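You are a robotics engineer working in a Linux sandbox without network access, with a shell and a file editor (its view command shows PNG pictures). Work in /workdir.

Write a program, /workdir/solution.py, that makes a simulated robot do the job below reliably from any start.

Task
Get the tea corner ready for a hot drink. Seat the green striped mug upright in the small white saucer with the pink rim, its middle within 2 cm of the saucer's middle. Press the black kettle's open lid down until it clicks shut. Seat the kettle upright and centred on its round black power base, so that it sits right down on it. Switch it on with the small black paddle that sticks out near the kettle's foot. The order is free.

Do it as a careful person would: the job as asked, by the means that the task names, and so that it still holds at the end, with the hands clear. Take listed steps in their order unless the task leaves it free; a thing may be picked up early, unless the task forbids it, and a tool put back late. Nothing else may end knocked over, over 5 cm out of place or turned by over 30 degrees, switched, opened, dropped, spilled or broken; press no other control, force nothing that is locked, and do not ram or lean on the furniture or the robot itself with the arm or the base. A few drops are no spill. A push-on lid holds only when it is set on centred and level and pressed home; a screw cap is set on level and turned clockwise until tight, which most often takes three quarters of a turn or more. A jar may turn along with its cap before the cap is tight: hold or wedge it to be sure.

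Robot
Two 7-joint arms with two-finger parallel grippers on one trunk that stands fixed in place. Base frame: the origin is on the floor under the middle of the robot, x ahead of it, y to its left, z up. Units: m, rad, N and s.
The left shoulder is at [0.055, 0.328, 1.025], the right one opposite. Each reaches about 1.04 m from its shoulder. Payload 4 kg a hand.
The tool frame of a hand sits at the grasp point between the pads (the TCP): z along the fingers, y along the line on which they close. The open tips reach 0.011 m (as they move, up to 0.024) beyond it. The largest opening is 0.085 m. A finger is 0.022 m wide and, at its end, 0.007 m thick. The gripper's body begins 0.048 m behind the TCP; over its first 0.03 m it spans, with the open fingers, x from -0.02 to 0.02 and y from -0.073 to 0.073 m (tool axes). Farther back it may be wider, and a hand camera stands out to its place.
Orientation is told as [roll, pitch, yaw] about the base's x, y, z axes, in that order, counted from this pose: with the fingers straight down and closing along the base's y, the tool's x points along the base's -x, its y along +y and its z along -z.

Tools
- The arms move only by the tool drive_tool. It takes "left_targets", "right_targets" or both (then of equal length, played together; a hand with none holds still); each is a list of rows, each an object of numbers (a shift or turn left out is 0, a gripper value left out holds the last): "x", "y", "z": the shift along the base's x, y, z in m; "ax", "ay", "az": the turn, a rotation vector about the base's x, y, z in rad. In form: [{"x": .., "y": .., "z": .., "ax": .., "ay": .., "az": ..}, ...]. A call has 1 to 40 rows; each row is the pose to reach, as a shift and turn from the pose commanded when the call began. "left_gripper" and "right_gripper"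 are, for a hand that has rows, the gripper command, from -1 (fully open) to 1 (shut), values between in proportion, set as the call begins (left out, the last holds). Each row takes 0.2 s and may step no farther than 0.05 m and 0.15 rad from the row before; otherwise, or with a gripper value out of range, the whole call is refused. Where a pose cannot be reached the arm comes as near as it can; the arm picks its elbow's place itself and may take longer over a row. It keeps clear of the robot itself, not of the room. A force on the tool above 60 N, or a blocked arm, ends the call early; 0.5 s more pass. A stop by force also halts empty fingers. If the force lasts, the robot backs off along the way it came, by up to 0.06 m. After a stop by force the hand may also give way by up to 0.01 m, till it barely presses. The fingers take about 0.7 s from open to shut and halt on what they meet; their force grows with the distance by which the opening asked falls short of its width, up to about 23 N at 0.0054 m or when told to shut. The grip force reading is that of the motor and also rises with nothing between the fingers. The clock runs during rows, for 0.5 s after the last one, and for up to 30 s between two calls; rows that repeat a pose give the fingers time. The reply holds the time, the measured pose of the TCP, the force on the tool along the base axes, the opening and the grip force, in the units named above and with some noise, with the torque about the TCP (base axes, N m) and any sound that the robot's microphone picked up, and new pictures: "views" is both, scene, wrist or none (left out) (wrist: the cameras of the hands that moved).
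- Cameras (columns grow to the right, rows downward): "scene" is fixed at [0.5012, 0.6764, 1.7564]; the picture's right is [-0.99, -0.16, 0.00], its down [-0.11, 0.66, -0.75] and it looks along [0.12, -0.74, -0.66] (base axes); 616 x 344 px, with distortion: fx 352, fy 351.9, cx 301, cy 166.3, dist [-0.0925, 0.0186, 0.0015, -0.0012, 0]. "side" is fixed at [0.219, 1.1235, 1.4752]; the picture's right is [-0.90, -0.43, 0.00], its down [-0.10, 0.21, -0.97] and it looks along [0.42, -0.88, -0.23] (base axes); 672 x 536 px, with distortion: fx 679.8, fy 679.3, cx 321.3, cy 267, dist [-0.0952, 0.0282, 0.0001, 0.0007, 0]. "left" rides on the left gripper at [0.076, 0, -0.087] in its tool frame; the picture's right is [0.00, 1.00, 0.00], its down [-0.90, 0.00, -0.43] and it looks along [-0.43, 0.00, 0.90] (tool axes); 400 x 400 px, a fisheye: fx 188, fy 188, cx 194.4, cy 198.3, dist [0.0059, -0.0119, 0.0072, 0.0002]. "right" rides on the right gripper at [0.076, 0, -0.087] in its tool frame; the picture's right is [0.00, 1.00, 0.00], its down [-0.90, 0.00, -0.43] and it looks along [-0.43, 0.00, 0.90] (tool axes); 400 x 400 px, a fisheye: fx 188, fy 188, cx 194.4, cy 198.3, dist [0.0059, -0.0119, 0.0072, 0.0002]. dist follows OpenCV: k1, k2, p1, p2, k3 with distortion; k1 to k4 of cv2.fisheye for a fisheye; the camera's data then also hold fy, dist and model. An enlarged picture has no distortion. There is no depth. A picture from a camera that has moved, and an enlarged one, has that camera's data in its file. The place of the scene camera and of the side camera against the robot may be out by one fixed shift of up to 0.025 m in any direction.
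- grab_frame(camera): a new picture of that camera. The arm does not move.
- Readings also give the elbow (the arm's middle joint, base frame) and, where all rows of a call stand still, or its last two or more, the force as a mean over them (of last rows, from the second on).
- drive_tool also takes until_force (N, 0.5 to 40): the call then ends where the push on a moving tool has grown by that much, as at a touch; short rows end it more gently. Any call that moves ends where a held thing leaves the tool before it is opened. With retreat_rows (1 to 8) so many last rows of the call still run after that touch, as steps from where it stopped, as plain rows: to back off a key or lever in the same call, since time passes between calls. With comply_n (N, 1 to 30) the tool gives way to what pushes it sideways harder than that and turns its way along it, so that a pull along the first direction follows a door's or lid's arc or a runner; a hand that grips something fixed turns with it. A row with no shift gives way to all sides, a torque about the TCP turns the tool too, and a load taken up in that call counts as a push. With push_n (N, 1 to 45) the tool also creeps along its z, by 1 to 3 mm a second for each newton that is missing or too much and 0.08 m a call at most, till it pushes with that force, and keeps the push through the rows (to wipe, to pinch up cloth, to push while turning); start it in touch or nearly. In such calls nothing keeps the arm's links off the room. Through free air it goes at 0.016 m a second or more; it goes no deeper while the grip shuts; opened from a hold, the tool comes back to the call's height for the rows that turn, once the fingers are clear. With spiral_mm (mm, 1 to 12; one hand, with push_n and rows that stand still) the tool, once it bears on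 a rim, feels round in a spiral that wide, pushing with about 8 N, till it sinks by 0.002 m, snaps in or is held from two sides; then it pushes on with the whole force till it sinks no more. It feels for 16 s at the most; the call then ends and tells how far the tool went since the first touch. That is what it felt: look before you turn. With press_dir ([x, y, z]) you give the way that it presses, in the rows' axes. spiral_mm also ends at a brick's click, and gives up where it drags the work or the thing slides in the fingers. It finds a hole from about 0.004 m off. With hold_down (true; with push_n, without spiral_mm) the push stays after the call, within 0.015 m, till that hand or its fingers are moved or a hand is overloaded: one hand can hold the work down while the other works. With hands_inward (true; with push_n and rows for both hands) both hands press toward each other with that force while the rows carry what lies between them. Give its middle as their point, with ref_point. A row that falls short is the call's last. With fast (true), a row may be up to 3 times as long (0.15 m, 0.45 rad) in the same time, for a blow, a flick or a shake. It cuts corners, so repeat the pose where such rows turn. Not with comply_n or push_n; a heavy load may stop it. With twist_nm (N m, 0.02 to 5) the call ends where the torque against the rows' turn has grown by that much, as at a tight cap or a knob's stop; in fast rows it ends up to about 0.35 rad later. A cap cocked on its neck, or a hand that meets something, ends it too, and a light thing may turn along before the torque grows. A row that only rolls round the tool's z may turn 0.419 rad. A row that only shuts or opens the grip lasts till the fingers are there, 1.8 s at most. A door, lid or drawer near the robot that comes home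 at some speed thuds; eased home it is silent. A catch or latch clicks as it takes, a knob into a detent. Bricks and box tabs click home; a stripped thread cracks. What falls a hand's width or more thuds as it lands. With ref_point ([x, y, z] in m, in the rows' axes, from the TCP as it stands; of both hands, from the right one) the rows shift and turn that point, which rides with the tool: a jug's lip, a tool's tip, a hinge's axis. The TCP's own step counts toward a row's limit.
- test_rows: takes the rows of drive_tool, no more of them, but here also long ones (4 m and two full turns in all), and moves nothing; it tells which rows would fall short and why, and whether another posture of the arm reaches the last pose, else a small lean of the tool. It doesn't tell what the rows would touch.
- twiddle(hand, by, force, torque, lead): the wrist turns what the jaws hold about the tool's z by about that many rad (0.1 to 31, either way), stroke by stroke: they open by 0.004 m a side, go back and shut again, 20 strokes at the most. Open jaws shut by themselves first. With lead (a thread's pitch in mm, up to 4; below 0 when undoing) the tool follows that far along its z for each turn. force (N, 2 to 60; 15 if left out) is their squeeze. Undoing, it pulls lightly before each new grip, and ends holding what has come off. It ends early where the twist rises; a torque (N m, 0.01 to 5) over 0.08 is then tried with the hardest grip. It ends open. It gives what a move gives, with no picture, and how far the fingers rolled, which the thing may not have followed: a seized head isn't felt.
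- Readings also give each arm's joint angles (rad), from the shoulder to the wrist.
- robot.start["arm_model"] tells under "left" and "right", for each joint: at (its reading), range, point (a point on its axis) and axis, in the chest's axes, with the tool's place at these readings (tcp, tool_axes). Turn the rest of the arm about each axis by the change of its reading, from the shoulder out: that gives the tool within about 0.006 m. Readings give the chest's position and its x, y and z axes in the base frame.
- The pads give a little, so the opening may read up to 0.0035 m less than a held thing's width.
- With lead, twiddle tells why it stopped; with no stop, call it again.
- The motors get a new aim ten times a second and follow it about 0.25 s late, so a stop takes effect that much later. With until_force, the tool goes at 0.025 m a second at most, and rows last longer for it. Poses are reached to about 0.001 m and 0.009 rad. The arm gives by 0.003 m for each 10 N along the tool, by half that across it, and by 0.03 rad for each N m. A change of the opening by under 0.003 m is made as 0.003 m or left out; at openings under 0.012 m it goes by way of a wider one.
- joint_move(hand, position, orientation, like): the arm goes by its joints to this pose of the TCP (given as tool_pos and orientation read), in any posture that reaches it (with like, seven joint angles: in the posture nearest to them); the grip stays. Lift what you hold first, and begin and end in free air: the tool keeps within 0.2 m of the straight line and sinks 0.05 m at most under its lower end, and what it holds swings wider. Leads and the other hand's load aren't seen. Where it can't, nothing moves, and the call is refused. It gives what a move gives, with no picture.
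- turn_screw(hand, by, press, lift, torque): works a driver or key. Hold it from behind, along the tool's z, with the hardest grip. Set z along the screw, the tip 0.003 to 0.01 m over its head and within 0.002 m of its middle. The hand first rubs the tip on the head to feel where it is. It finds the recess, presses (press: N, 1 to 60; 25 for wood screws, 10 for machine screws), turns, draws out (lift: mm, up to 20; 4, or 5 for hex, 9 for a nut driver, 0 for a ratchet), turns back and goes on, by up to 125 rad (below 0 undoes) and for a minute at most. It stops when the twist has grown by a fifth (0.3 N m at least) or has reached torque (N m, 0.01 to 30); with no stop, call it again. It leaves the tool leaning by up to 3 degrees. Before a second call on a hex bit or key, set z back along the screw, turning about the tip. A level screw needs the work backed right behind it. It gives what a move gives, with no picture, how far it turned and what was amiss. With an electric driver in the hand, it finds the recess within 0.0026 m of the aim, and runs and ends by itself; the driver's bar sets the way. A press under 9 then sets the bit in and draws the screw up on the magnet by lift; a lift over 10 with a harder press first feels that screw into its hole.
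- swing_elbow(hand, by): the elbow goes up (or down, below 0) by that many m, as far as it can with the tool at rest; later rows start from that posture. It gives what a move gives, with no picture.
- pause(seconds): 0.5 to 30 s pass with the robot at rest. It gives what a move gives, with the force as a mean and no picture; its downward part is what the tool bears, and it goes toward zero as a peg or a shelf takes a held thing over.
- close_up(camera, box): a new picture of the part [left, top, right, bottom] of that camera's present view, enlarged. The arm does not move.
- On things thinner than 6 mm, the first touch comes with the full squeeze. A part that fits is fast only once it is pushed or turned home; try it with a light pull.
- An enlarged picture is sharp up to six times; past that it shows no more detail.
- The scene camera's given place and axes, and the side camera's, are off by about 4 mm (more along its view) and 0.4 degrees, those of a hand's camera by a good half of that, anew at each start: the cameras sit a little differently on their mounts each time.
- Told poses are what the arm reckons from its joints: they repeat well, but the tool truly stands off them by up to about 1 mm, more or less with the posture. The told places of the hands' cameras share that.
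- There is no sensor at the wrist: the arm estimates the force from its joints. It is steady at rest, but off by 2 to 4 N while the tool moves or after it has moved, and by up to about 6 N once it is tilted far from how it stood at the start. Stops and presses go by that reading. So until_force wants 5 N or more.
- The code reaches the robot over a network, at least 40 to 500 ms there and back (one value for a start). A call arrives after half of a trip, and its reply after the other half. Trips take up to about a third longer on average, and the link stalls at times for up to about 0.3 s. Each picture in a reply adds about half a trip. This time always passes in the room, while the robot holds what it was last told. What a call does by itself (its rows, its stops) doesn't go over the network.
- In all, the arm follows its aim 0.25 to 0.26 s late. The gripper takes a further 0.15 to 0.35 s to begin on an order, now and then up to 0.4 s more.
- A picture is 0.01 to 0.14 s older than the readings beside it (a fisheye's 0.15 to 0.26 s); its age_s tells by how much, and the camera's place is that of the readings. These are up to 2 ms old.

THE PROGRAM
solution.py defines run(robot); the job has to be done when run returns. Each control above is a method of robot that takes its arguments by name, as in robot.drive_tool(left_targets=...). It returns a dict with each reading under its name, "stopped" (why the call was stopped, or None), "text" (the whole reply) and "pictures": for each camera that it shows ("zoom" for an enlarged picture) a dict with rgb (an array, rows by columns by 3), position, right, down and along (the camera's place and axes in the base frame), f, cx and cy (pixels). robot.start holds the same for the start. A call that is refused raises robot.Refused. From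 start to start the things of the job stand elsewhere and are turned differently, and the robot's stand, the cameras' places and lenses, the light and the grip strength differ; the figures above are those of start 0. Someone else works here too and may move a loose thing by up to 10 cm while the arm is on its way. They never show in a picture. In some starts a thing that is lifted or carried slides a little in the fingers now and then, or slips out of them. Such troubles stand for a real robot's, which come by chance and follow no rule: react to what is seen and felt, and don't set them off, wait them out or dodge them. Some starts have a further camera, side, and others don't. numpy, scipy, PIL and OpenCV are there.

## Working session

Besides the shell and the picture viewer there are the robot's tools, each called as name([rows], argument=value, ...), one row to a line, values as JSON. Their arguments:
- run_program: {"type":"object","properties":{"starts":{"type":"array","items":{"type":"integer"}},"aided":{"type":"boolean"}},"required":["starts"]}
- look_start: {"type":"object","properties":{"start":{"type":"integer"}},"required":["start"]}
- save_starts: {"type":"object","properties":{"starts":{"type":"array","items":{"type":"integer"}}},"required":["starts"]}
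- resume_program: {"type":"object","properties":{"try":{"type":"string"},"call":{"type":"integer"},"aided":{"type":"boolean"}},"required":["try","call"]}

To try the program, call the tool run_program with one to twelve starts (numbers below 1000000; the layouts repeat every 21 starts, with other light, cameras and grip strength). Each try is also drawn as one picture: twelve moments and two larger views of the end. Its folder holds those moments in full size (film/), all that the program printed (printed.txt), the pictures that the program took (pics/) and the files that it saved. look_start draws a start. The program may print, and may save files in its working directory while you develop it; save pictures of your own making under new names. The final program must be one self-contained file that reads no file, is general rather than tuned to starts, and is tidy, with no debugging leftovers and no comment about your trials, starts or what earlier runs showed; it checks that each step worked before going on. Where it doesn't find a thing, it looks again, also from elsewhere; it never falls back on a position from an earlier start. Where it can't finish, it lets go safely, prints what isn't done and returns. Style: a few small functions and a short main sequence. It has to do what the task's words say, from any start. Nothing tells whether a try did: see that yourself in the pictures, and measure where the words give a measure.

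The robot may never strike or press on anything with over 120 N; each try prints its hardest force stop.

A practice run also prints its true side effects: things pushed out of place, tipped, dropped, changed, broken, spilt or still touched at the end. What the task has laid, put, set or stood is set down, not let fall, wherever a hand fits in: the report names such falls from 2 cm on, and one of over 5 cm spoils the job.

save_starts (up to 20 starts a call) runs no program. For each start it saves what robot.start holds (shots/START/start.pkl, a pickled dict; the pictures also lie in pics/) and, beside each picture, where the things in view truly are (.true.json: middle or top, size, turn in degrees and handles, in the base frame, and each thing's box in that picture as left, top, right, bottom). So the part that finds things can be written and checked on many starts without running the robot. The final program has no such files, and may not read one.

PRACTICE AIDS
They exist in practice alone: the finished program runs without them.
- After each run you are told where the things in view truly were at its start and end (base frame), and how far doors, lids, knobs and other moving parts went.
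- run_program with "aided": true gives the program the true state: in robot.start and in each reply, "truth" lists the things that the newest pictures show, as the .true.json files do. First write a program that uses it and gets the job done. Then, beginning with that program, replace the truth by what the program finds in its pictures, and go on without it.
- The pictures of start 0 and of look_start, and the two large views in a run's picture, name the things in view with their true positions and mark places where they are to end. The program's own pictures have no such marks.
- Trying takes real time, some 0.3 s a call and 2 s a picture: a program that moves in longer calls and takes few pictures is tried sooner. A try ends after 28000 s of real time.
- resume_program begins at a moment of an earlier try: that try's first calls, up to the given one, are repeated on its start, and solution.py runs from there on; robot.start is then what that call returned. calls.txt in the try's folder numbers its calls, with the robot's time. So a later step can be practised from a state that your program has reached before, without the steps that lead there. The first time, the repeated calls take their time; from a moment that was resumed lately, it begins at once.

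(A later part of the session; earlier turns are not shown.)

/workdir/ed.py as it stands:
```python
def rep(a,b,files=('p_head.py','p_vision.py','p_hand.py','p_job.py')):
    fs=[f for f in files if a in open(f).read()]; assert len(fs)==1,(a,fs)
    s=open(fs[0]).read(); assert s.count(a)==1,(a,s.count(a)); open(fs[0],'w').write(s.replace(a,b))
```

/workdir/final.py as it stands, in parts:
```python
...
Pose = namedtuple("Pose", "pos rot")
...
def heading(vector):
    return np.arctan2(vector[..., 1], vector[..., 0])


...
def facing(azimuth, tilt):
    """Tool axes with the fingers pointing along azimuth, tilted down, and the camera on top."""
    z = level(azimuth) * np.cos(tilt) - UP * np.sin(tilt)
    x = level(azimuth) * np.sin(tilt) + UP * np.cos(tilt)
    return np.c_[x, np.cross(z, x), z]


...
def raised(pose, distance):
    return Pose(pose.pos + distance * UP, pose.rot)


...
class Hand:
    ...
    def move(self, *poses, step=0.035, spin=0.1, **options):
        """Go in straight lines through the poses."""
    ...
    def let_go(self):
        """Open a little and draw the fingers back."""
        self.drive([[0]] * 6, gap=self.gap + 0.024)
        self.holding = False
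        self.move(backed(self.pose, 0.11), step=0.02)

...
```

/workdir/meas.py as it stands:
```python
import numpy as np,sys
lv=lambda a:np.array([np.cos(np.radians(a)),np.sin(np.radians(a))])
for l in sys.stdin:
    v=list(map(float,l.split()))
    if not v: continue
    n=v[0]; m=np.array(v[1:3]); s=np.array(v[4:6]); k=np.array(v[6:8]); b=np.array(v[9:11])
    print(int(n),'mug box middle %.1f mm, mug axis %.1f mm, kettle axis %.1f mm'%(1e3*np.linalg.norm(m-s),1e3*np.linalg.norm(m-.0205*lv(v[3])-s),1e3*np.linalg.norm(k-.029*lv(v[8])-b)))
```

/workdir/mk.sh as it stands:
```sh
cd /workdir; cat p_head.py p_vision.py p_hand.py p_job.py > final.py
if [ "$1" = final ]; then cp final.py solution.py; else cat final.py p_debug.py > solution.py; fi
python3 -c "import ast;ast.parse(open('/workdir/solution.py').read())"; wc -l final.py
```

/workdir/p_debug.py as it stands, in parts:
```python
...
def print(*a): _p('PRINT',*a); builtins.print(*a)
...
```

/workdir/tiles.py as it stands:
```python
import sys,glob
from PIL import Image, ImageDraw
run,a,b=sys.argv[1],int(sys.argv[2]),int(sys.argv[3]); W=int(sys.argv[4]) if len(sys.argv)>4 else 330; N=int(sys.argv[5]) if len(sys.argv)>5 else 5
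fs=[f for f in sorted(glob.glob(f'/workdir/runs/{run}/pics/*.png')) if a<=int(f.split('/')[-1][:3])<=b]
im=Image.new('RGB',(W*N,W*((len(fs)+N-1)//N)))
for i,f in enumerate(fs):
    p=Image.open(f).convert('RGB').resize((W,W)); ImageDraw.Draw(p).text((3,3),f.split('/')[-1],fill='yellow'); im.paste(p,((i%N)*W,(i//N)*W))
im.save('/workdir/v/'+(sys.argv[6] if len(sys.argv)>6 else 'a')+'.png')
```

View /workdir/v/a.png

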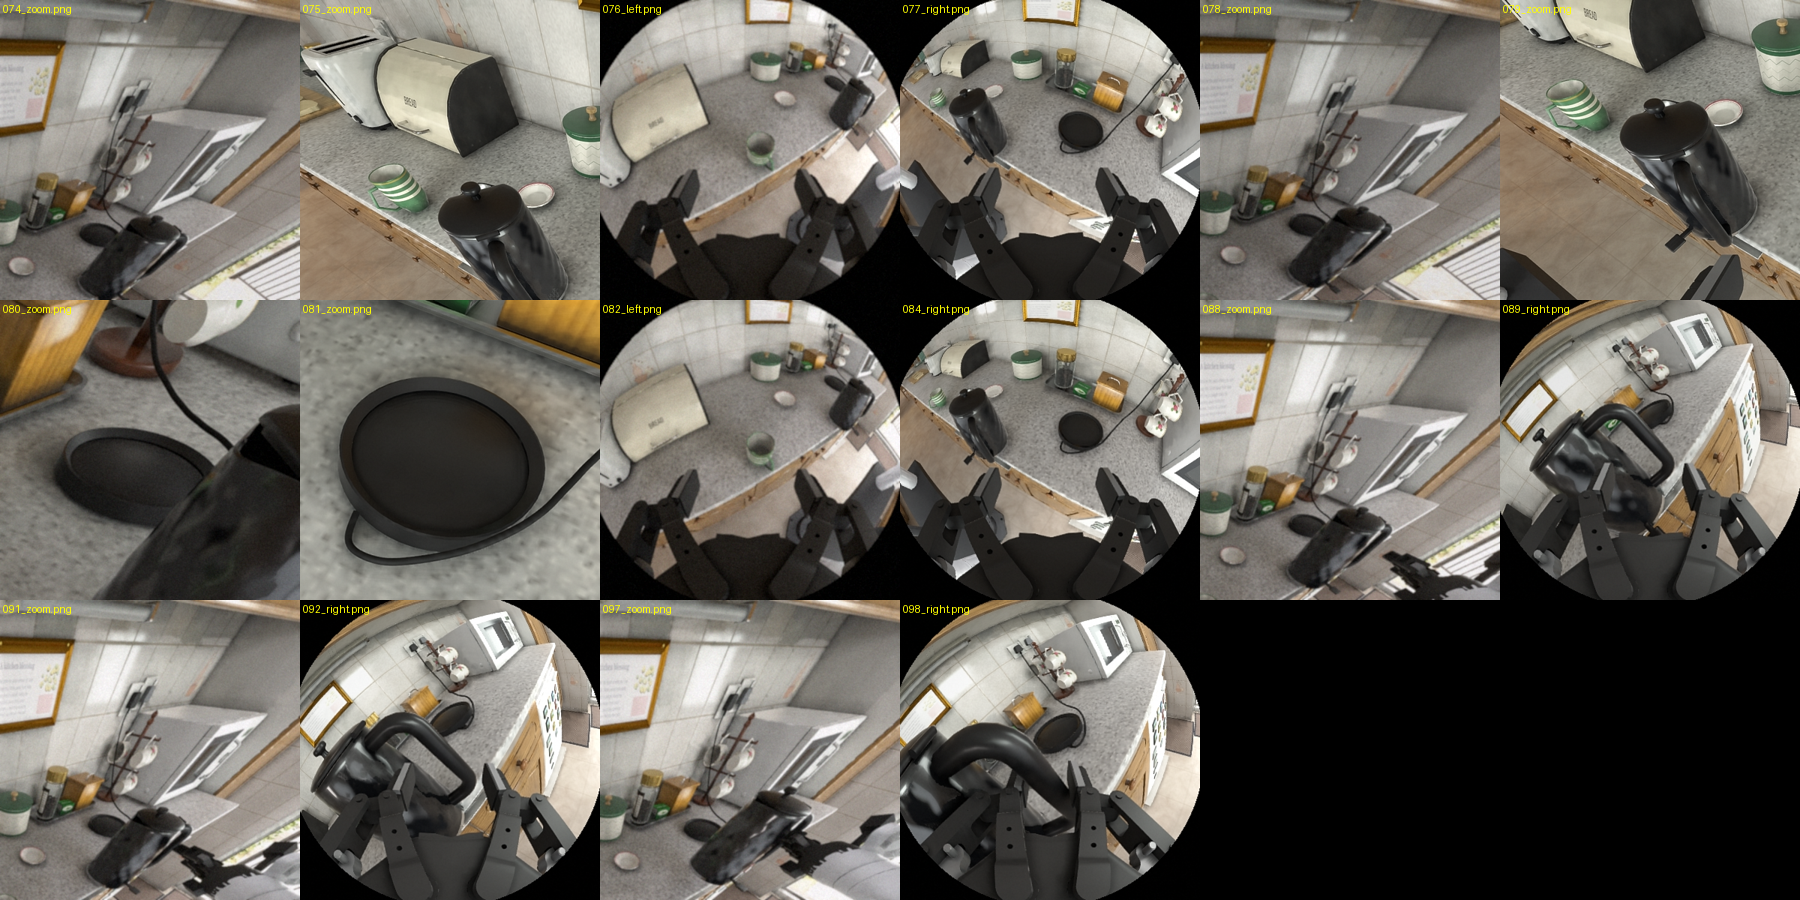

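run_program(starts=[148,149,150,151,152,153,154,155,156,157,158,159])

```text
start 148: the program ran to its end; ended at 294 s after 176 calls; force stops 0; side effects: none; picture: runs/034_start148/film.png
truly, at the start (base frame, m): green mug middle [0.612, 0.385, 0.993], turned 180.0 degrees; rose saucer middle [0.716, 0.235, 0.955], turned -20.0 degrees; kettle lid middle [0.578, 0.036, 1.209], turned to 81.9 degrees (shut 0.0, open 82.0); kettle middle [0.6, 0.035, 1.047], turned 176.0 degrees; kettle base top [0.76, -0.209, 0.962], turned 127.0 degrees; kettle switch middle [0.582, 0.13, 0.967], turned to -0.0 degrees (shut 0.0, open 14.0); kettle base middle [0.76, -0.209, 0.956], turned -163.0 degrees
truly, at the end (base frame, m): green mug middle [0.7, 0.246, 1.0], turned 144.0 degrees; rose saucer middle [0.715, 0.235, 0.955], turned -20.0 degrees; kettle lid middle [0.756, -0.204, 1.17], turned to -0.0 degrees (shut 0.0, open 82.0); kettle middle [0.732, -0.195, 1.063], turned 160.0 degrees; kettle base top [0.76, -0.209, 0.962], turned 127.0 degrees; kettle switch middle [0.741, -0.101, 0.974], turned to 14.0 degrees (shut 0.0, open 14.0)
truly, parts that move: kettle lid turns from 0 (shut) to 82 (open) degrees: 81.9 at the start, -0 to 81.9 on the way, -0 at the end; kettle switch turns from 0 (shut) to 14 (open) degrees: -0 at the start, -0 to 14 on the way, 14 at the end; pull-out table slides from 0 (shut) to 340 (open) mm: 0 at the start, 0 to 0 on the way, 0 at the end; strip lamp switch turns from 0 (shut) to 18 (open) degrees: 0 at the start, 0 to 0 on the way, 0 at the end; odds drawer slides from 0 (shut) to 350 (open) mm: 0 at the start, 0 to 0 on the way, 0 at the end; egg cup drawer slides from 0 (shut) to 350 (open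) mm: 0 at the start, 0 to 0 on the way, 0 at the end; tea box lid turns from 0 (shut) to 92 (open) degrees: -0 at the start, -0 to -0 on the way, -0 at the end; bread bin lid turns from 0 (shut) to 78 (open) degrees: -0 at the start, -0 to -0 on the way, -0 at the end
The tea corner is ready.

start 149: the program ran to its end; ended at 304 s after 192 calls; force stops 0; side effects: none; picture: runs/034_start149/film.png
truly, at the start (base frame, m): green mug middle [0.641, 0.311, 0.993], turned 180.0 degrees; rose saucer middle [0.853, 0.232, 0.955], turned -128.0 degrees; kettle lid middle [0.747, -0.023, 1.209], turned to 81.9 degrees (shut 0.0, open 82.0); kettle middle [0.769, -0.021, 1.047], turned -175.0 degrees; kettle base top [0.814, -0.31, 0.962], turned -11.0 degrees; kettle switch middle [0.736, 0.07, 0.967], turned to -0.0 degrees (shut 0.0, open 14.0)
truly, at the end (base frame, m): green mug middle [0.837, 0.243, 1.0], turned 146.0 degrees; rose saucer middle [0.853, 0.232, 0.955], turned -128.0 degrees; kettle lid middle [0.812, -0.305, 1.17], turned to -0.0 degrees (shut 0.0, open 82.0); kettle middle [0.788, -0.296, 1.063], turned 161.0 degrees; kettle switch middle [0.796, -0.201, 0.974], turned to 14.0 degrees (shut 0.0, open 14.0)
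truly, parts that move: kettle lid turns from 0 (shut) to 82 (open) degrees: 81.9 at the start, -0 to 81.9 on the way, -0 at the end; kettle switch turns from 0 (shut) to 14 (open) degrees: -0 at the start, -0 to 14 on the way, 14 at the end; pull-out table slides from 0 (shut) to 340 (open) mm: 0 at the start, 0 to 0 on the way, 0 at the end; tea box lid turns from 0 (shut) to 92 (open) degrees: -0 at the start, -0 to -0 on the way, -0 at the end; egg cup drawer slides from 0 (shut) to 350 (open) mm: 0 at the start, 0 to 0 on the way, 0 at the end; odds drawer slides from 0 (shut) to 350 (open) mm: 0 at the start, 0 to 0 on the way, 0 at the end; left microwave door turns from 0 (shut) to 100 (open) degrees: 0 at the start, 0 to 0 on the way, 0 at the end; strip lamp switch turns from 0 (shut) to 18 (open) degrees: 0 at the start, 0 to 0 on the way, 0 at the end
The tea corner is ready.

start 150: the program ran to its end; ended at 327 s after 179 calls; force stops 0; side effects: none; picture: runs/034_start150/film.png
truly, at the start (base frame, m): green mug middle [0.705, 0.32, 0.993], turned 180.0 degrees; rose saucer middle [0.802, 0.146, 0.955], turned -96.0 degrees; kettle lid middle [0.629, -0.081, 1.209], turned to 81.9 degrees (shut 0.0, open 82.0); kettle middle [0.651, -0.08, 1.047], turned -180.0 degrees; kettle base top [0.724, -0.266, 0.962], turned 120.0 degrees; kettle switch middle [0.627, 0.013, 0.967], turned to -0.0 degrees (shut 0.0, open 14.0); kettle base middle [0.724, -0.266, 0.956], turned -170.0 degrees
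truly, at the end (base frame, m): green mug middle [0.786, 0.157, 1.0], turned 145.0 degrees; rose saucer middle [0.801, 0.146, 0.955], turned -96.0 degrees; kettle lid middle [0.72, -0.27, 1.17], turned to -0.0 degrees (shut 0.0, open 82.0); kettle middle [0.696, -0.26, 1.063], turned 158.0 degrees; kettle base top [0.724, -0.266, 0.962], turned 120.0 degrees; kettle switch middle [0.708, -0.166, 0.974], turned to 14.0 degrees (shut 0.0, open 14.0)
truly, parts that move: kettle lid turns from 0 (shut) to 82 (open) degrees: 81.9 at the start, -0 to 81.9 on the way, -0 at the end; kettle switch turns from 0 (shut) to 14 (open) degrees: -0 at the start, -0 to 14 on the way, 14 at the end; pull-out table slides from 0 (shut) to 340 (open) mm: 0 at the start, 0 to 0 on the way, 0 at the end; egg cup drawer slides from 0 (shut) to 350 (open) mm: 0 at the start, 0 to 0 on the way, 0 at the end; odds drawer slides from 0 (shut) to 350 (open) mm: 0 at the start, 0 to 0 on the way, 0 at the end; bread bin lid turns from 0 (shut) to 78 (open) degrees: -0 at the start, -0 to -0 on the way, -0 at the end; strip lamp switch turns from 0 (shut) to 18 (open) degrees: 0 at the start, 0 to 0 on the way, 0 at the end
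The tea corner is ready.

start 151: the program ran to its end; ended at 319 s after 206 calls; force stops 0; side effects: none; picture: runs/034_start151/film.png
truly, at the start (base frame, m): green mug middle [0.752, 0.363, 0.993], turned 180.0 degrees; rose saucer middle [0.858, 0.086, 0.955], turned -102.0 degrees; kettle lid middle [0.645, -0.109, 1.209], turned to 81.9 degrees (shut 0.0, open 82.0); kettle middle [0.667, -0.103, 1.047], turned -166.0 degrees; kettle base top [0.746, -0.345, 0.962], turned -94.0 degrees; kettle switch middle [0.62, -0.019, 0.967], turned to -0.0 degrees (shut 0.0, open 14.0); kettle base middle [0.746, -0.345, 0.956], turned -24.0 degrees
truly, at the end (base frame, m): green mug middle [0.852, 0.104, 1.0], turned 109.0 degrees; rose saucer middle [0.858, 0.086, 0.955], turned -102.0 degrees; kettle lid middle [0.746, -0.345, 1.17], turned to -0.0 degrees (shut 0.0, open 82.0); kettle middle [0.722, -0.337, 1.063], turned 161.0 degrees; kettle base top [0.746, -0.345, 0.962], turned -94.0 degrees; kettle switch middle [0.729, -0.242, 0.974], turned to 14.0 degrees (shut 0.0, open 14.0)
truly, parts that move: kettle lid turns from 0 (shut) to 82 (open) degrees: 81.9 at the start, -0 to 81.9 on the way, -0 at the end; kettle switch turns from 0 (shut) to 14 (open) degrees: -0 at the start, -0 to 14 on the way, 14 at the end; pull-out table slides from 0 (shut) to 340 (open) mm: 0 at the start, 0 to 0 on the way, 0 at the end; egg cup drawer slides from 0 (shut) to 350 (open) mm: 0 at the start, 0 to 0 on the way, 0 at the end; odds drawer slides from 0 (shut) to 350 (open) mm: 0 at the start, 0 to 0 on the way, 0 at the end; tea box lid turns from 0 (shut) to 92 (open) degrees: -0 at the start, -0 to -0 on the way, -0 at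 the end; bread bin lid turns from 0 (shut) to 78 (open) degrees: -0 at the start, -0 to -0 on the way, -0 at the end; cutlery drawer slides from 0 (shut) to 350 (open) mm: 0 at the start, 0 to 0 on the way, 0 at the end
Seat the mug in the saucer: the mug slid down in the fingers.
The tea corner is ready.

start 152: the program ran to its end; ended at 300 s after 184 calls; force stops 0; side effects: none; picture: runs/034_start152/film.png
truly, at the start (base frame, m): green mug middle [0.684, 0.24, 0.993], turned 180.0 degrees; rose saucer middle [0.808, -0.042, 0.955], turned 62.0 degrees; kettle lid middle [0.563, -0.038, 1.209], turned to 81.9 degrees (shut 0.0, open 82.0); kettle middle [0.574, -0.018, 1.047], turned -120.0 degrees; kettle base top [0.643, -0.28, 0.962], turned -111.0 degrees; kettle switch middle [0.481, 0.007, 0.967], turned to -0.0 degrees (shut 0.0, open 14.0); kettle base middle [0.643, -0.28, 0.956], turned -41.0 degrees
truly, at the end (base frame, m): green mug middle [0.792, -0.03, 1.0], turned 145.0 degrees; rose saucer middle [0.808, -0.041, 0.955], turned 62.0 degrees; kettle lid middle [0.641, -0.279, 1.17], turned to -0.0 degrees (shut 0.0, open 82.0); kettle middle [0.625, -0.298, 1.063], turned -130.0 degrees; kettle base top [0.643, -0.28, 0.962], turned -111.0 degrees; kettle switch middle [0.538, -0.258, 0.974], turned to 14.0 degrees (shut 0.0, open 14.0); kettle base middle [0.643, -0.28, 0.956], turned -41.0 degrees
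truly, parts that move: kettle lid turns from 0 (shut) to 82 (open) degrees: 81.9 at the start, -0 to 81.9 on the way, -0 at the end; kettle switch turns from 0 (shut) to 14 (open) degrees: -0 at the start, -0 to 14 on the way, 14 at the end; pull-out table slides from 0 (shut) to 340 (open) mm: 0 at the start, 0 to 0 on the way, 0 at the end; egg cup drawer slides from 0 (shut) to 350 (open) mm: 0 at the start, 0 to 0 on the way, 0 at the end; odds drawer slides from 0 (shut) to 350 (open) mm: 0 at the start, 0 to 0 on the way, 0 at the end; tea box lid turns from 0 (shut) to 92 (open) degrees: -0 at the start, -0 to -0 on the way, -0 at the end
The tea corner is ready.

start 153: the program ran to its end; ended at 258 s after 171 calls; force stops 0; side effects: none; picture: runs/034_start153/film.png
truly, at the start (base frame, m): green mug middle [0.626, 0.3, 0.993], turned 180.0 degrees; rose saucer middle [0.625, 0.013, 0.955], turned -176.0 degrees; kettle lid middle [0.579, -0.131, 1.209], turned to 81.9 degrees (shut 0.0, open 82.0); kettle middle [0.601, -0.13, 1.047], turned -180.0 degrees; kettle base top [0.674, -0.331, 0.962], turned 115.0 degrees; kettle switch middle [0.577, -0.037, 0.967], turned to -0.0 degrees (shut 0.0, open 14.0); kettle base middle [0.674, -0.331, 0.956], turned -175.0 degrees
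truly, at the end (base frame, m): green mug middle [0.613, 0.027, 1.0], turned 131.0 degrees; rose saucer middle [0.625, 0.013, 0.955], turned -176.0 degrees; kettle lid middle [0.672, -0.333, 1.17], turned to -0.0 degrees (shut 0.0, open 82.0); kettle middle [0.648, -0.324, 1.063], turned 161.0 degrees; kettle base top [0.674, -0.331, 0.962], turned 115.0 degrees; kettle switch middle [0.655, -0.229, 0.974], turned to 14.0 degrees (shut 0.0, open 14.0); kettle base middle [0.674, -0.331, 0.956], turned -175.0 degrees
truly, parts that move: kettle lid turns from 0 (shut) to 82 (open) degrees: 81.9 at the start, -0 to 81.9 on the way, -0 at the end; kettle switch turns from 0 (shut) to 14 (open) degrees: -0 at the start, -0 to 14 on the way, 14 at the end; pull-out table slides from 0 (shut) to 340 (open) mm: 0 at the start, 0 to 0 on the way, 0 at the end; egg cup drawer slides from 0 (shut) to 350 (open) mm: 0 at the start, 0 to 0 on the way, 0 at the end; odds drawer slides from 0 (shut) to 350 (open) mm: 0 at the start, 0 to 0 on the way, 0 at the end; bread bin lid turns from 0 (shut) to 78 (open) degrees: -0 at the start, -0 to -0 on the way, -0 at the end; cutlery drawer slides from 0 (shut) to 350 (open) mm: 0 at the start, 0 to 0 on the way, 0 at the end
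The tea corner is ready.

start 154: the program ran to its end; ended at 259 s after 175 calls; force stops 0; side effects: none; picture: runs/034_start154/film.png
truly, at the start (base frame, m): green mug middle [0.597, 0.369, 0.993], turned 180.0 degrees; rose saucer middle [0.608, 0.103, 0.955], turned -165.0 degrees; kettle lid middle [0.626, -0.127, 1.209], turned to 81.9 degrees (shut 0.0, open 82.0); kettle middle [0.644, -0.14, 1.047], turned 145.0 degrees; kettle base top [0.69, -0.379, 0.962], turned -66.0 degrees; kettle switch middle [0.677, -0.049, 0.967], turned to -0.0 degrees (shut 0.0, open 14.0); kettle base middle [0.69, -0.379, 0.956], turned 4.0 degrees
truly, at the end (base frame, m): green mug middle [0.595, 0.118, 1.0], turned 132.0 degrees; rose saucer middle [0.608, 0.104, 0.955], turned -165.0 degrees; kettle lid middle [0.686, -0.38, 1.17], turned to -0.0 degrees (shut 0.0, open 82.0); kettle middle [0.662, -0.371, 1.063], turned 160.0 degrees; kettle base top [0.69, -0.379, 0.962], turned -66.0 degrees; kettle switch middle [0.672, -0.276, 0.974], turned to 14.0 degrees (shut 0.0, open 14.0); kettle base middle [0.69, -0.379, 0.956], turned 4.0 degrees
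truly, parts that move: kettle lid turns from 0 (shut) to 82 (open) degrees: 81.9 at the start, -0 to 81.9 on the way, -0 at the end; kettle switch turns from 0 (shut) to 14 (open) degrees: -0 at the start, -0 to 14 on the way, 14 at the end; pull-out table slides from 0 (shut) to 340 (open) mm: 0 at the start, 0 to 0 on the way, 0 at the end; odds drawer slides from 0 (shut) to 350 (open) mm: 0 at the start, 0 to 0 on the way, 0 at the end; egg cup drawer slides from 0 (shut) to 350 (open) mm: 0 at the start, 0 to 0 on the way, 0 at the end; tea box lid turns from 0 (shut) to 92 (open) degrees: -0 at the start, -0 to -0 on the way, -0 at the end; bread bin lid turns from 0 (shut) to 78 (open) degrees: -0 at the start, -0 to -0 on the way, -0 at the end; cutlery drawer slides from 0 (shut) to 350 (open) mm: 0 at the start, 0 to 0 on the way, 0 at the end
The tea corner is ready.

start 155: the program ran to its end; ended at 257 s after 171 calls; force stops 0; side effects: none; picture: runs/034_start155/film.png
truly, at the start (base frame, m): green mug middle [0.797, 0.419, 0.993], turned 180.0 degrees; rose saucer middle [0.816, 0.141, 0.955], turned 72.0 degrees; kettle lid middle [0.565, 0.096, 1.209], turned to 81.9 degrees (shut 0.0, open 82.0); kettle middle [0.587, 0.098, 1.047], turned -176.0 degrees; kettle base top [0.625, -0.247, 0.962], turned 128.0 degrees; kettle switch middle [0.556, 0.189, 0.967], turned to -0.0 degrees (shut 0.0, open 14.0); kettle base middle [0.625, -0.247, 0.956], turned -162.0 degrees
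truly, at the end (base frame, m): green mug middle [0.803, 0.154, 1.0], turned 135.0 degrees; rose saucer middle [0.816, 0.141, 0.955], turned 72.0 degrees; kettle lid middle [0.624, -0.246, 1.17], turned to -0.0 degrees (shut 0.0, open 82.0); kettle middle [0.601, -0.237, 1.063], turned 161.0 degrees; kettle base top [0.625, -0.247, 0.962], turned 128.0 degrees; kettle switch middle [0.609, -0.142, 0.974], turned to 14.0 degrees (shut 0.0, open 14.0); kettle base middle [0.625, -0.247, 0.956], turned -162.0 degrees
truly, parts that move: kettle lid turns from 0 (shut) to 82 (open) degrees: 81.9 at the start, -0 to 81.9 on the way, -0 at the end; kettle switch turns from 0 (shut) to 14 (open) degrees: -0 at the start, -0 to 14 on the way, 14 at the end; pull-out table slides from 0 (shut) to 340 (open) mm: 0 at the start, 0 to 0 on the way, 0 at the end; strip lamp switch turns from 0 (shut) to 18 (open) degrees: 0 at the start, 0 to 0 on the way, 0 at the end; odds drawer slides from 0 (shut) to 350 (open) mm: 0 at the start, 0 to 0 on the way, 0 at the end; egg cup drawer slides from 0 (shut) to 350 (open) mm: 0 at the start, 0 to 0 on the way, 0 at the end; bread bin lid turns from 0 (shut) to 78 (open) degrees: -0 at the start, -0 to -0 on the way, -0 at the end; cutlery drawer slides from 0 (shut) to 350 (open) mm: 0 at the start, 0 to 0 on the way, 0 at the end
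The tea corner is ready.

start 156: the program ran to its end; ended at 276 s after 198 calls; force stops 0; side effects: none; picture: runs/034_start156/film.png
truly, at the start (base frame, m): green mug middle [0.66, 0.31, 0.993], turned 180.0 degrees; rose saucer middle [0.788, 0.113, 0.955], turned 114.0 degrees; kettle lid middle [0.705, -0.12, 1.209], turned to 81.9 degrees (shut 0.0, open 82.0); kettle middle [0.723, -0.105, 1.047], turned -141.0 degrees; kettle base top [0.775, -0.478, 0.962], turned -4.0 degrees; kettle switch middle [0.645, -0.048, 0.967], turned to -0.0 degrees (shut 0.0, open 14.0)
truly, at the end (base frame, m): green mug middle [0.773, 0.124, 1.0], turned 145.0 degrees; rose saucer middle [0.788, 0.113, 0.955], turned 113.0 degrees; kettle lid middle [0.773, -0.476, 1.17], turned to -0.0 degrees (shut 0.0, open 82.0); kettle middle [0.756, -0.495, 1.063], turned -129.0 degrees; kettle base top [0.775, -0.478, 0.962], turned -4.0 degrees; kettle switch middle [0.67, -0.455, 0.974], turned to 14.0 degrees (shut 0.0, open 14.0)
truly, parts that move: kettle lid turns from 0 (shut) to 82 (open) degrees: 81.9 at the start, -0 to 81.9 on the way, -0 at the end; kettle switch turns from 0 (shut) to 14 (open) degrees: -0 at the start, -0 to 14 on the way, 14 at the end; pull-out table slides from 0 (shut) to 340 (open) mm: 0 at the start, 0 to 0 on the way, 0 at the end; odds drawer slides from 0 (shut) to 350 (open) mm: 0 at the start, 0 to 0 on the way, 0 at the end; egg cup drawer slides from 0 (shut) to 350 (open) mm: 0 at the start, 0 to 0 on the way, 0 at the end; tea box lid turns from 0 (shut) to 92 (open) degrees: -0 at the start, -0 to -0 on the way, -0 at the end; left microwave door turns from 0 (shut) to 100 (open) degrees: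 0 at the start, 0 to 0 on the way, 0 at the end; bread bin lid turns from 0 (shut) to 78 (open) degrees: -0 at the start, -0 to -0 on the way, -0 at the end
The tea corner is ready.

start 157: the program ran to its end; ended at 267 s after 199 calls; force stops 0; side effects: none; picture: runs/034_start157/film.png
truly, at the start (base frame, m): green mug middle [0.639, 0.234, 0.993], turned 180.0 degrees; rose saucer middle [0.64, 0.066, 0.955], turned 13.0 degrees; kettle lid middle [0.589, -0.089, 1.209], turned to 81.9 degrees (shut 0.0, open 82.0); kettle middle [0.611, -0.088, 1.047], turned 179.0 degrees; kettle base top [0.672, -0.322, 0.962], turned -10.0 degrees; kettle switch middle [0.588, 0.005, 0.967], turned to -0.0 degrees (shut 0.0, open 14.0); kettle base middle [0.672, -0.322, 0.956], turned 60.0 degrees
truly, at the end (base frame, m): green mug middle [0.628, 0.08, 1.0], turned 128.0 degrees; rose saucer middle [0.64, 0.066, 0.955], turned 13.0 degrees; kettle lid middle [0.67, -0.322, 1.17], turned to -0.0 degrees (shut 0.0, open 82.0); kettle middle [0.646, -0.313, 1.063], turned 160.0 degrees; kettle base top [0.672, -0.322, 0.962], turned -10.0 degrees; kettle switch middle [0.655, -0.218, 0.974], turned to 14.0 degrees (shut 0.0, open 14.0); kettle base middle [0.672, -0.322, 0.956], turned 60.0 degrees
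truly, parts that move: kettle lid turns from 0 (shut) to 82 (open) degrees: 81.9 at the start, -0 to 81.9 on the way, -0 at the end; kettle switch turns from 0 (shut) to 14 (open) degrees: -0 at the start, -0 to 14 on the way, 14 at the end; pull-out table slides from 0 (shut) to 340 (open) mm: 0 at the start, 0 to 0 on the way, 0 at the end; egg cup drawer slides from 0 (shut) to 350 (open) mm: 0 at the start, 0 to 0 on the way, 0 at the end; odds drawer slides from 0 (shut) to 350 (open) mm: 0 at the start, 0 to 0 on the way, 0 at the end; tea box lid turns from 0 (shut) to 92 (open) degrees: -0 at the start, -0 to -0 on the way, -0 at the end
The tea corner is ready.

start 158: the program ran to its end; ended at 371 s after 188 calls; force stops 0; side effects: none; picture: runs/034_start158/film.png
truly, at the start (base frame, m): green mug middle [0.632, 0.259, 0.993], turned 180.0 degrees; rose saucer middle [0.675, 0.098, 0.955], turned 82.0 degrees; kettle lid middle [0.628, -0.11, 1.209], turned to 81.9 degrees (shut 0.0, open 82.0); kettle middle [0.649, -0.103, 1.047], turned -163.0 degrees; kettle base top [0.839, -0.343, 0.962], turned -168.0 degrees; kettle switch middle [0.599, -0.021, 0.967], turned to -0.0 degrees (shut 0.0, open 14.0)
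truly, at the end (base frame, m): green mug middle [0.668, 0.116, 1.0], turned 110.0 degrees; rose saucer middle [0.675, 0.099, 0.955], turned 82.0 degrees; kettle lid middle [0.834, -0.339, 1.17], turned to -0.0 degrees (shut 0.0, open 82.0); kettle middle [0.81, -0.329, 1.063], turned 160.0 degrees; kettle base top [0.839, -0.343, 0.962], turned -169.0 degrees; kettle switch middle [0.819, -0.235, 0.974], turned to 14.0 degrees (shut 0.0, open 14.0)
truly, parts that move: kettle lid turns from 0 (shut) to 82 (open) degrees: 81.9 at the start, -0 to 81.9 on the way, -0 at the end; kettle switch turns from 0 (shut) to 14 (open) degrees: -0 at the start, -0 to 14 on the way, 14 at the end; pull-out table slides from 0 (shut) to 340 (open) mm: 0 at the start, 0 to 0 on the way, 0 at the end; egg cup drawer slides from 0 (shut) to 350 (open) mm: 0 at the start, 0 to 0 on the way, 0 at the end; odds drawer slides from 0 (shut) to 350 (open) mm: 0 at the start, 0 to 0 on the way, 0 at the end; tea box lid turns from 0 (shut) to 92 (open) degrees: -0 at the start, -0 to -0 on the way, -0 at the end; bread bin lid turns from 0 (shut) to 78 (open) degrees: -0 at the start, -0 to -0 on the way, -0 at the end
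The tea corner is ready.

start 159: the program ran to its end; ended at 297 s after 202 calls; force stops 0; side effects: none; picture: runs/034_start159/film.png
truly, at the start (base frame, m): green mug middle [0.766, 0.367, 0.993], turned 180.0 degrees; rose saucer middle [0.582, 0.141, 0.955], turned -23.0 degrees; kettle lid middle [0.6, -0.089, 1.209], turned to 81.9 degrees (shut 0.0, open 82.0); kettle middle [0.622, -0.085, 1.047], turned -171.0 degrees; kettle base top [0.672, -0.369, 0.962], turned -117.0 degrees; kettle switch middle [0.584, 0.003, 0.967], turned to -0.0 degrees (shut 0.0, open 14.0); kettle base middle [0.672, -0.369, 0.956], turned -47.0 degrees
truly, at the end (base frame, m): green mug middle [0.578, 0.159, 1.0], turned 102.0 degrees; rose saucer middle [0.582, 0.141, 0.955], turned -23.0 degrees; kettle lid middle [0.671, -0.372, 1.17], turned to -0.0 degrees (shut 0.0, open 82.0); kettle middle [0.647, -0.363, 1.063], turned 161.0 degrees; kettle base top [0.672, -0.369, 0.962], turned -117.0 degrees; kettle switch middle [0.655, -0.269, 0.974], turned to 14.0 degrees (shut 0.0, open 14.0); kettle base middle [0.672, -0.369, 0.956], turned -47.0 degrees
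truly, parts that move: kettle lid turns from 0 (shut) to 82 (open) degrees: 81.9 at the start, -0 to 81.9 on the way, -0 at the end; kettle switch turns from 0 (shut) to 14 (open) degrees: -0 at the start, -0 to 14 on the way, 14 at the end; pull-out table slides from 0 (shut) to 340 (open) mm: 0 at the start, 0 to 0 on the way, 0 at the end; egg cup drawer slides from 0 (shut) to 350 (open) mm: 0 at the start, 0 to 0 on the way, 0 at the end; odds drawer slides from 0 (shut) to 350 (open) mm: 0 at the start, 0 to 0 on the way, 0 at the end; tea box lid turns from 0 (shut) to 92 (open) degrees: -0 at the start, -0 to -0 on the way, -0 at the end; left microwave door turns from 0 (shut) to 100 (open) degrees: 0 at the start, 0 to 0 on the way, 0 at the end; bread bin lid turns from 0 (shut) to 78 (open) degrees: -0 at the start, -0 to -0 on the way, -0 at the end
The tea corner is ready.
```

```bash
cd /workdir && python3 meas.py <<'E'
148 0.7 0.246 144 0.715 0.235 0.732 -0.195 160 0.76 -0.209
149 0.837 0.243 146 0.853 0.232 0.788 -0.296 161 0.814 -0.31
150 0.786 0.157 145 0.801 0.146 0.696 -0.26 158 0.724 -0.266
151 0.852 0.104 109 0.858 0.086 0.722 -0.337 161 0.746 -0.345
152 0.792 -0.03 145 0.808 -0.041 0.625 -0.298 -130 0.643 -0.28
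153 0.613 0.027 131 0.625 0.013 0.648 -0.324 161 0.674 -0.331
154 0.595 0.118 132 0.608 0.104 0.662 -0.371 160 0.69 -0.379
155 0.803 0.154 135 0.816 0.141 0.601 -0.237 161 0.625 -0.247
156 0.773 0.124 145 0.788 0.113 0.756 -0.495 -129 0.775 -0.478
157 0.628 0.08 128 0.64 0.066 0.646 -0.313 160 0.672 -0.322
158 0.668 0.116 110 0.675 0.099 0.81 -0.329 160 0.839 -0.343
159 0.578 0.159 102 0.582 0.141 0.647 -0.363 161 0.672 -0.369
E
sed -n 40,57p runs/033_start145/calls.txt | tr '\n' ';'; echo; python3 tiles.py 033_start145 50 73 300 6 a
cmp solution.py runs/034_start159/solution.py && cmp solution.py runs/033_start136/solution.py && echo same file
grep -n "open(\|pickle\|truth\|start [0-9]\|trial" solution.py; grep -n "#" solution.py; python3 -m pyflakes solution.py 2>&1 | head
```

```text
148 mug box middle 18.6 mm, mug axis 1.9 mm, kettle axis 4.1 mm
149 mug box middle 19.4 mm, mug axis 1.1 mm, kettle axis 4.8 mm
150 mug box middle 18.6 mm, mug axis 1.9 mm, kettle axis 5.0 mm
151 mug box middle 19.0 mm, mug axis 1.5 mm, kettle axis 3.7 mm
152 mug box middle 19.4 mm, mug axis 1.1 mm, kettle axis 4.3 mm
153 mug box middle 18.4 mm, mug axis 2.1 mm, kettle axis 2.8 mm
154 mug box middle 19.1 mm, mug axis 1.4 mm, kettle axis 2.1 mm
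155 mug box middle 18.4 mm, mug axis 2.1 mm, kettle axis 3.5 mm
156 mug box middle 18.6 mm, mug axis 1.9 mm, kettle axis 5.6 mm
157 mug box middle 18.4 mm, mug axis 2.2 mm, kettle axis 1.6 mm
158 mug box middle 18.4 mm, mug axis 2.3 mm, kettle axis 4.4 mm
159 mug box middle 18.4 mm, mug axis 2.1 mm, kettle axis 4.2 mm
40 88.2 s close_up;41 88.7 s grab_frame;42 89.0 s grab_frame;43 103.4 s joint_move;44 105.2 s drive_tool;45 105.5 s close_up;46 105.8 s grab_frame;47 108.8 s drive_tool;48 109.0 s close_up;49 109.4 s grab_frame;50 113.3 s drive_tool;51 116.0 s drive_tool;52 119.1 s drive_tool;53 120.3 s drive_tool;54 123.0 s drive_tool;55 125.4 s drive_tool;56 127.1 s drive_tool;57 137.8 s joint_move;
same file
23:# ---------------------------------------------------------------- geometry
83:# ---------------------------------------------------------------- shapes of the things
84:# Each thing's frame has its origin under the middle of its foot, and x toward its handle.
85:# An edge is a row of: point, tangent, outward hint, radius, and how deep the thing is behind it.
161:# ---------------------------------------------------------------- seeing
300:# ---------------------------------------------------------------- moving
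445:# ---------------------------------------------------------------- keeping track of the things
593:# ---------------------------------------------------------------- handling the kettle
594:# The fingers come from the side, rolled so that one wedges the handle from within, a little higher,
595:# and the other from without: the full kettle then can't swing forward between them.
670:# ---------------------------------------------------------------- handling the mug
710:# ---------------------------------------------------------------- the steps
python3.13: No module named pyflakes
```

View /workdir/v/a.png

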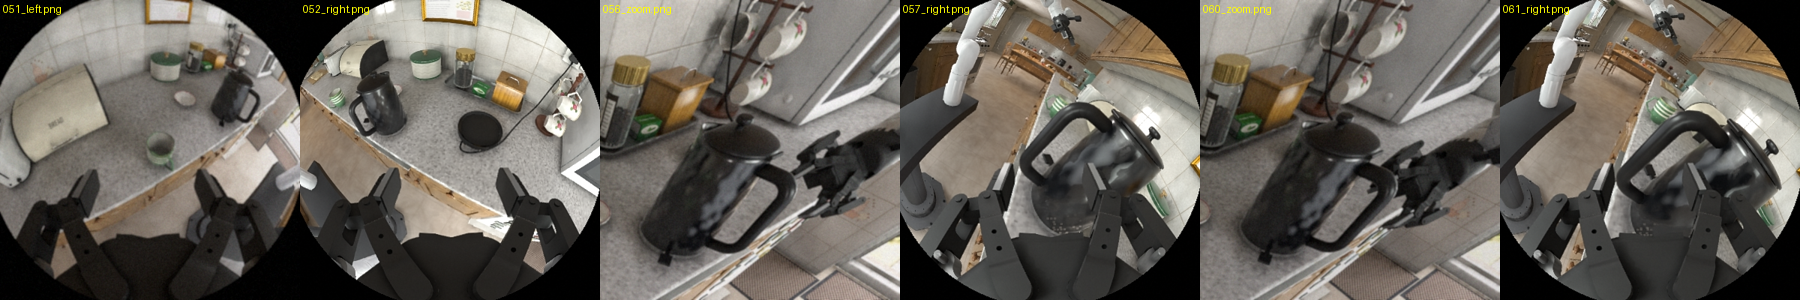

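View /workdir/runs/034_start158/film.png

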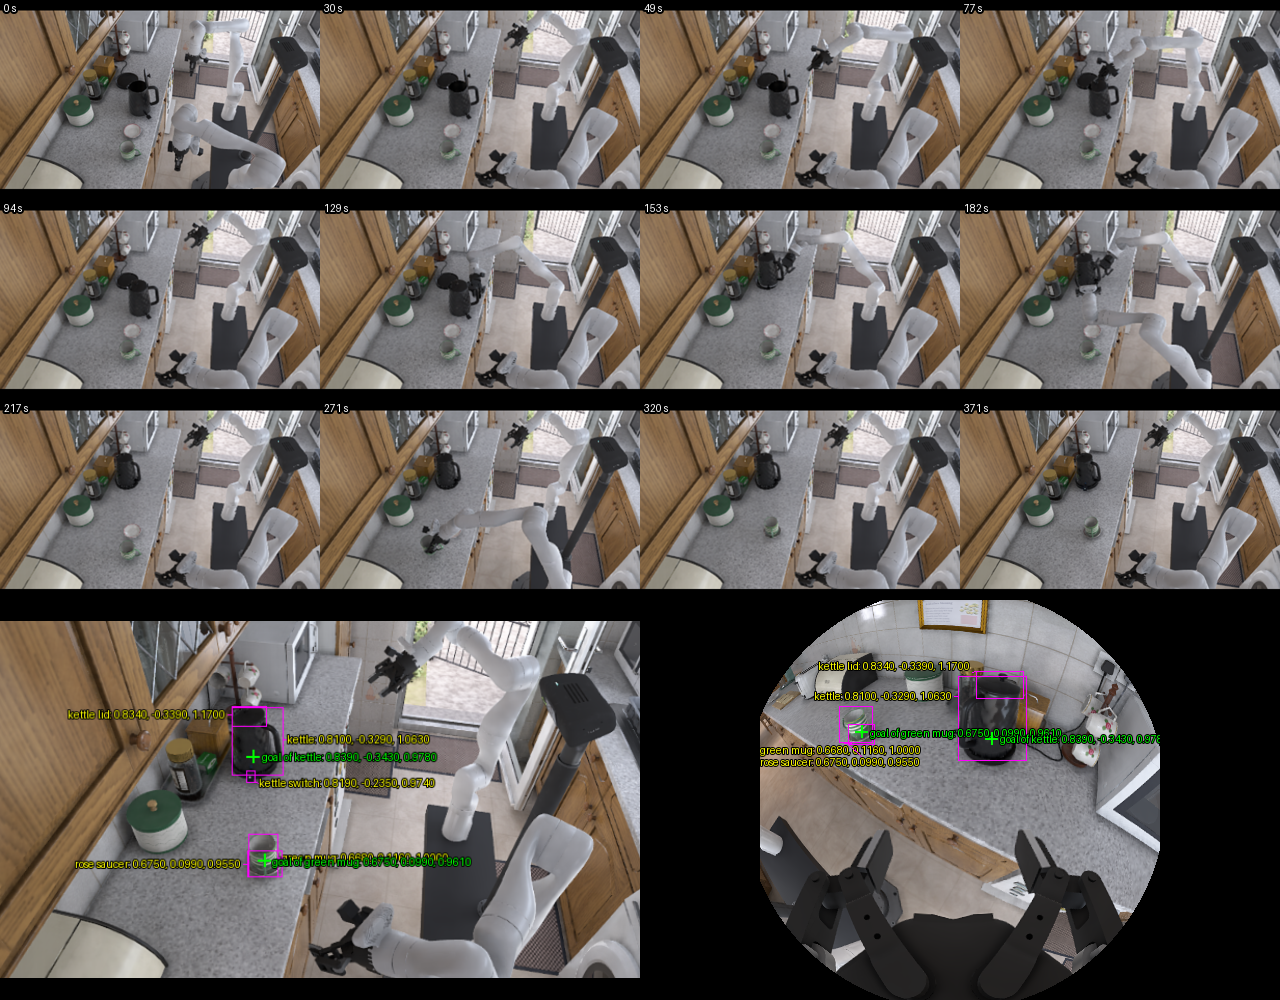

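```bash
cd /workdir && cp solution.py solution_final_backup.py && cat > solution.py <<'E'
def run(robot):
    print({k:robot.start.get(k) for k in('t','right_tool_pos','right_finger_gap','right_ft_force','stopped')})
    print([l for l in robot.start.get('text','').split('\n') if 'thud' in l or 'sound' in l or 'stopped' in l])
    r=robot.grab_frame(camera='scene')
    print([{k:t[k] for k in('centre','yaw','tilt','foot_top_z')} for t in r['truth'] if t['name']=='kettle'])
E
```

```text
(no output)
```

resume_program(try="033_start145", call=52, aided=true)

```text
start 145: the program ran to its end; ended at 120 s after 1 calls; force stops 0; side effects: kettle is still touched; picture: runs/035_start145/film.png
truly, at the start (base frame, m): green mug middle [0.538, 0.323, 0.993], turned 180.0 degrees; rose saucer middle [0.746, 0.05, 0.955], turned -166.0 degrees; kettle lid middle [0.544, -0.08, 1.209], turned to 81.9 degrees (shut 0.0, open 82.0); kettle middle [0.566, -0.08, 1.047], turned 180.0 degrees; kettle base top [0.735, -0.416, 0.962], turned 39.0 degrees; kettle switch middle [0.542, 0.013, 0.967], turned to -0.0 degrees (shut 0.0, open 14.0); kettle base middle [0.735, -0.416, 0.956], turned 109.0 degrees
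truly, at the end (base frame, m): green mug middle [0.538, 0.323, 0.993], turned 180.0 degrees; rose saucer middle [0.746, 0.05, 0.955], turned -166.0 degrees; kettle lid middle [0.49, 0.028, 1.168], turned to -0.0 degrees (shut 0.0, open 82.0); kettle middle [0.54, -0.01, 1.079], turned -110.0 degrees; kettle base top [0.735, -0.416, 0.962], turned 39.0 degrees; kettle switch middle [0.507, -0.015, 0.958], turned to -0.0 degrees (shut 0.0, open 14.0); pull-out table middle [0.756, -0.08, 0.902], slid to 0.0 (shut 0.0, open 0.34); odds drawer middle [0.688, 0.08, 0.755], slid to 0.0 (shut 0.0, open 0.35)
truly, parts that move: kettle lid turns from 0 (shut) to 82 (open) degrees: 81.9 at the start, 0 to 81.9 on the way, -0 at the end; kettle switch turns from 0 (shut) to 14 (open) degrees: -0 at the start, -0 to -0 on the way, -0 at the end; pull-out table slides from 0 (shut) to 340 (open) mm: 0 at the start, 0 to 0 on the way, 0 at the end; odds drawer slides from 0 (shut) to 350 (open) mm: 0 at the start, 0 to 0 on the way, 0 at the end
{'t': 119.1, 'right_tool_pos': [0.4824, -0.0764, 1.1158], 'right_finger_gap': 0.0203, 'right_ft_force': [3.5, 1.7, -0.1], 'stopped': None}
[]
[{'centre': [0.54, -0.009, 1.079], 'yaw': -110.0, 'tilt': 36, 'foot_top_z': [0.946, 1.212]}]
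```

```bash
cd /workdir && sh mk.sh final && cmp solution.py solution_final_backup.py && cmp solution.py runs/034_start159/solution.py && rm solution_final_backup.py && echo restored
```

```text
802 final.py
restored
```

```bash
cd /workdir && python3 - <<'E'
from ed import rep
rep('''            if hand.holding:
                if hand.gap > 0.012:
                    hand.move(raised(hand.pose, -0.06), step=0.003, until_force=7)
                hand.let_go()
''','''            if hand.holding:
                hand.set_down()
''')
rep('''    def press(self, depth, most):''','''    def set_down(self):
        """Lower what is held till it stands, and let go. If it has swung flat between the pads, right it first."""
        if self.gap > 0.012:
            if self.gap < self.narrowest:
                fingers = self.pose.rot[:, 2]
                self.move(Pose(self.pose.pos, facing(heading(fingers), -np.arcsin(fingers[2]))), spin=0.04)
            self.move(raised(self.pose, -0.06), step=0.003, until_force=7)
        self.let_go()

    def press(self, depth, most):''')
E
cat > probe.py <<'E'

def run(robot):
    robot.start['pictures']={'right':robot.grab_frame(camera='right')['pictures']['right']}
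    h=Hand(robot,'right'); h.holding,h.narrowest=True,.028
    out=open('log.txt','w'); d=h.drive
    def show():
        T={t['name']+('_top' if 'top' in t else ''):t for t in robot.grab_frame(camera='scene')['truth']}; k=T['kettle']
        print(h.pose.pos.round(3),'Fz',h.push,'gap',h.gap,h.stopped and h.stopped[:30],'| K',k['centre'],k['yaw'],'tilt',k['tilt'],k['foot_top_z'],T.get('kettle base_top',{}).get('top'),file=out,flush=True)
    def drive(*a,**k): d(*a,**k); show()
    h.drive=drive; show(); h.set_down()
E
sh mk.sh final; cat final.py probe.py > solution.py; awk 'length>120' final.py
```

```text
809 final.py
```

resume_program(try="033_start145", call=52, aided=true)

```text
start 145: the program ran to its end; ended at 130 s after 8 calls; force stops 0; side effects: none; picture: runs/036_start145/film.png
truly, at the start (base frame, m): green mug middle [0.538, 0.323, 0.993], turned 180.0 degrees; rose saucer middle [0.746, 0.05, 0.955], turned -166.0 degrees; kettle lid middle [0.544, -0.08, 1.209], turned to 81.9 degrees (shut 0.0, open 82.0); kettle middle [0.566, -0.08, 1.047], turned 180.0 degrees; kettle base top [0.735, -0.416, 0.962], turned 39.0 degrees; kettle switch middle [0.542, 0.013, 0.967], turned to -0.0 degrees (shut 0.0, open 14.0); kettle base middle [0.735, -0.416, 0.956], turned 109.0 degrees
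truly, at the end (base frame, m): green mug middle [0.538, 0.323, 0.993], turned 180.0 degrees; rose saucer middle [0.746, 0.05, 0.955], turned -166.0 degrees; kettle lid middle [0.594, -0.083, 1.154], turned to -0.0 degrees (shut 0.0, open 82.0); kettle middle [0.569, -0.082, 1.047], turned 180.0 degrees; kettle switch middle [0.544, 0.011, 0.967], turned to 0.0 degrees (shut 0.0, open 14.0); pull-out table middle [0.756, -0.08, 0.902], slid to 0.0 (shut 0.0, open 0.34); kettle base middle [0.735, -0.416, 0.956], turned 109.0 degrees
truly, parts that move: kettle lid turns from 0 (shut) to 82 (open) degrees: 81.9 at the start, -0 to 81.9 on the way, -0 at the end; kettle switch turns from 0 (shut) to 14 (open) degrees: -0 at the start, -0 to -0 on the way, 0 at the end; pull-out table slides from 0 (shut) to 340 (open) mm: 0 at the start, 0 to 0 on the way, 0 at the end; odds drawer slides from 0 (shut) to 350 (open) mm: 0 at the start, 0 to 0 on the way, 0 at the end
```

resume_program(try="027_start128", call=67, aided=true)

```text
start 128: the program ran to its end; ended at 133 s after 10 calls; force stops 0; side effects: kettle base was pushed out of place; picture: runs/037_start128/film.png
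truly, at the start (base frame, m): green mug middle [0.641, 0.311, 0.993], turned 180.0 degrees; rose saucer middle [0.853, 0.232, 0.955], turned -128.0 degrees; kettle lid middle [0.747, -0.023, 1.209], turned to 81.9 degrees (shut 0.0, open 82.0); kettle middle [0.769, -0.021, 1.047], turned -175.0 degrees; kettle base top [0.814, -0.31, 0.962], turned -11.0 degrees; kettle switch middle [0.736, 0.07, 0.967], turned to -0.0 degrees (shut 0.0, open 14.0)
truly, at the end (base frame, m): green mug middle [0.641, 0.311, 0.993], turned 180.0 degrees; rose saucer middle [0.853, 0.232, 0.955], turned -128.0 degrees; kettle lid middle [0.765, -0.213, 1.158], turned to -0.0 degrees (shut 0.0, open 82.0); kettle middle [0.751, -0.234, 1.051], turned -138.0 degrees; kettle switch middle [0.674, -0.185, 0.965], turned to 0.0 degrees (shut 0.0, open 14.0); kettle base middle [0.829, -0.373, 0.957], turned 55.0 degrees; rose cup middle [0.941, -0.594, 1.148], turned 89.0 degrees; kettle cord middle [0.985, -0.465, 1.024]; rose cup middle [0.941, -0.595, 1.038], turned 90.0 degrees; tea box lid middle [1.033, -0.36, 1.063], turned to -0.0 degrees (shut 0.0, open 92.0); egg cup drawer middle [0.739, -0.323, 0.756], slid to 0.0 (shut 0.0, open 0.35); wooden tea box middle [1.035, -0.36, 1.003], turned -180.0 degrees; box of green tea middle [1.005, -0.235, 0.971], turned -100.0 degrees; mug tree middle [0.995, -0.59, 1.105], turned -180.0 degrees; steel tray middle [1.035, -0.245, 0.955], turned -180.0 degrees; rose cup middle [1.049, -0.584, 1.148], turned -89.0 degrees
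truly, parts that move: kettle lid turns from 0 (shut) to 82 (open) degrees: 81.9 at the start, -0 to 81.9 on the way, -0 at the end; kettle switch turns from 0 (shut) to 14 (open) degrees: -0 at the start, -0 to -0 on the way, 0 at the end; tea box lid turns from 0 (shut) to 92 (open) degrees: -0 at the start, -0 to -0 on the way, -0 at the end; egg cup drawer slides from 0 (shut) to 350 (open) mm: 0 at the start, 0 to 0 on the way, 0 at the end; pull-out table slides from 0 (shut) to 340 (open) mm: 0 at the start, 0 to 0 on the way, 0 at the end
```

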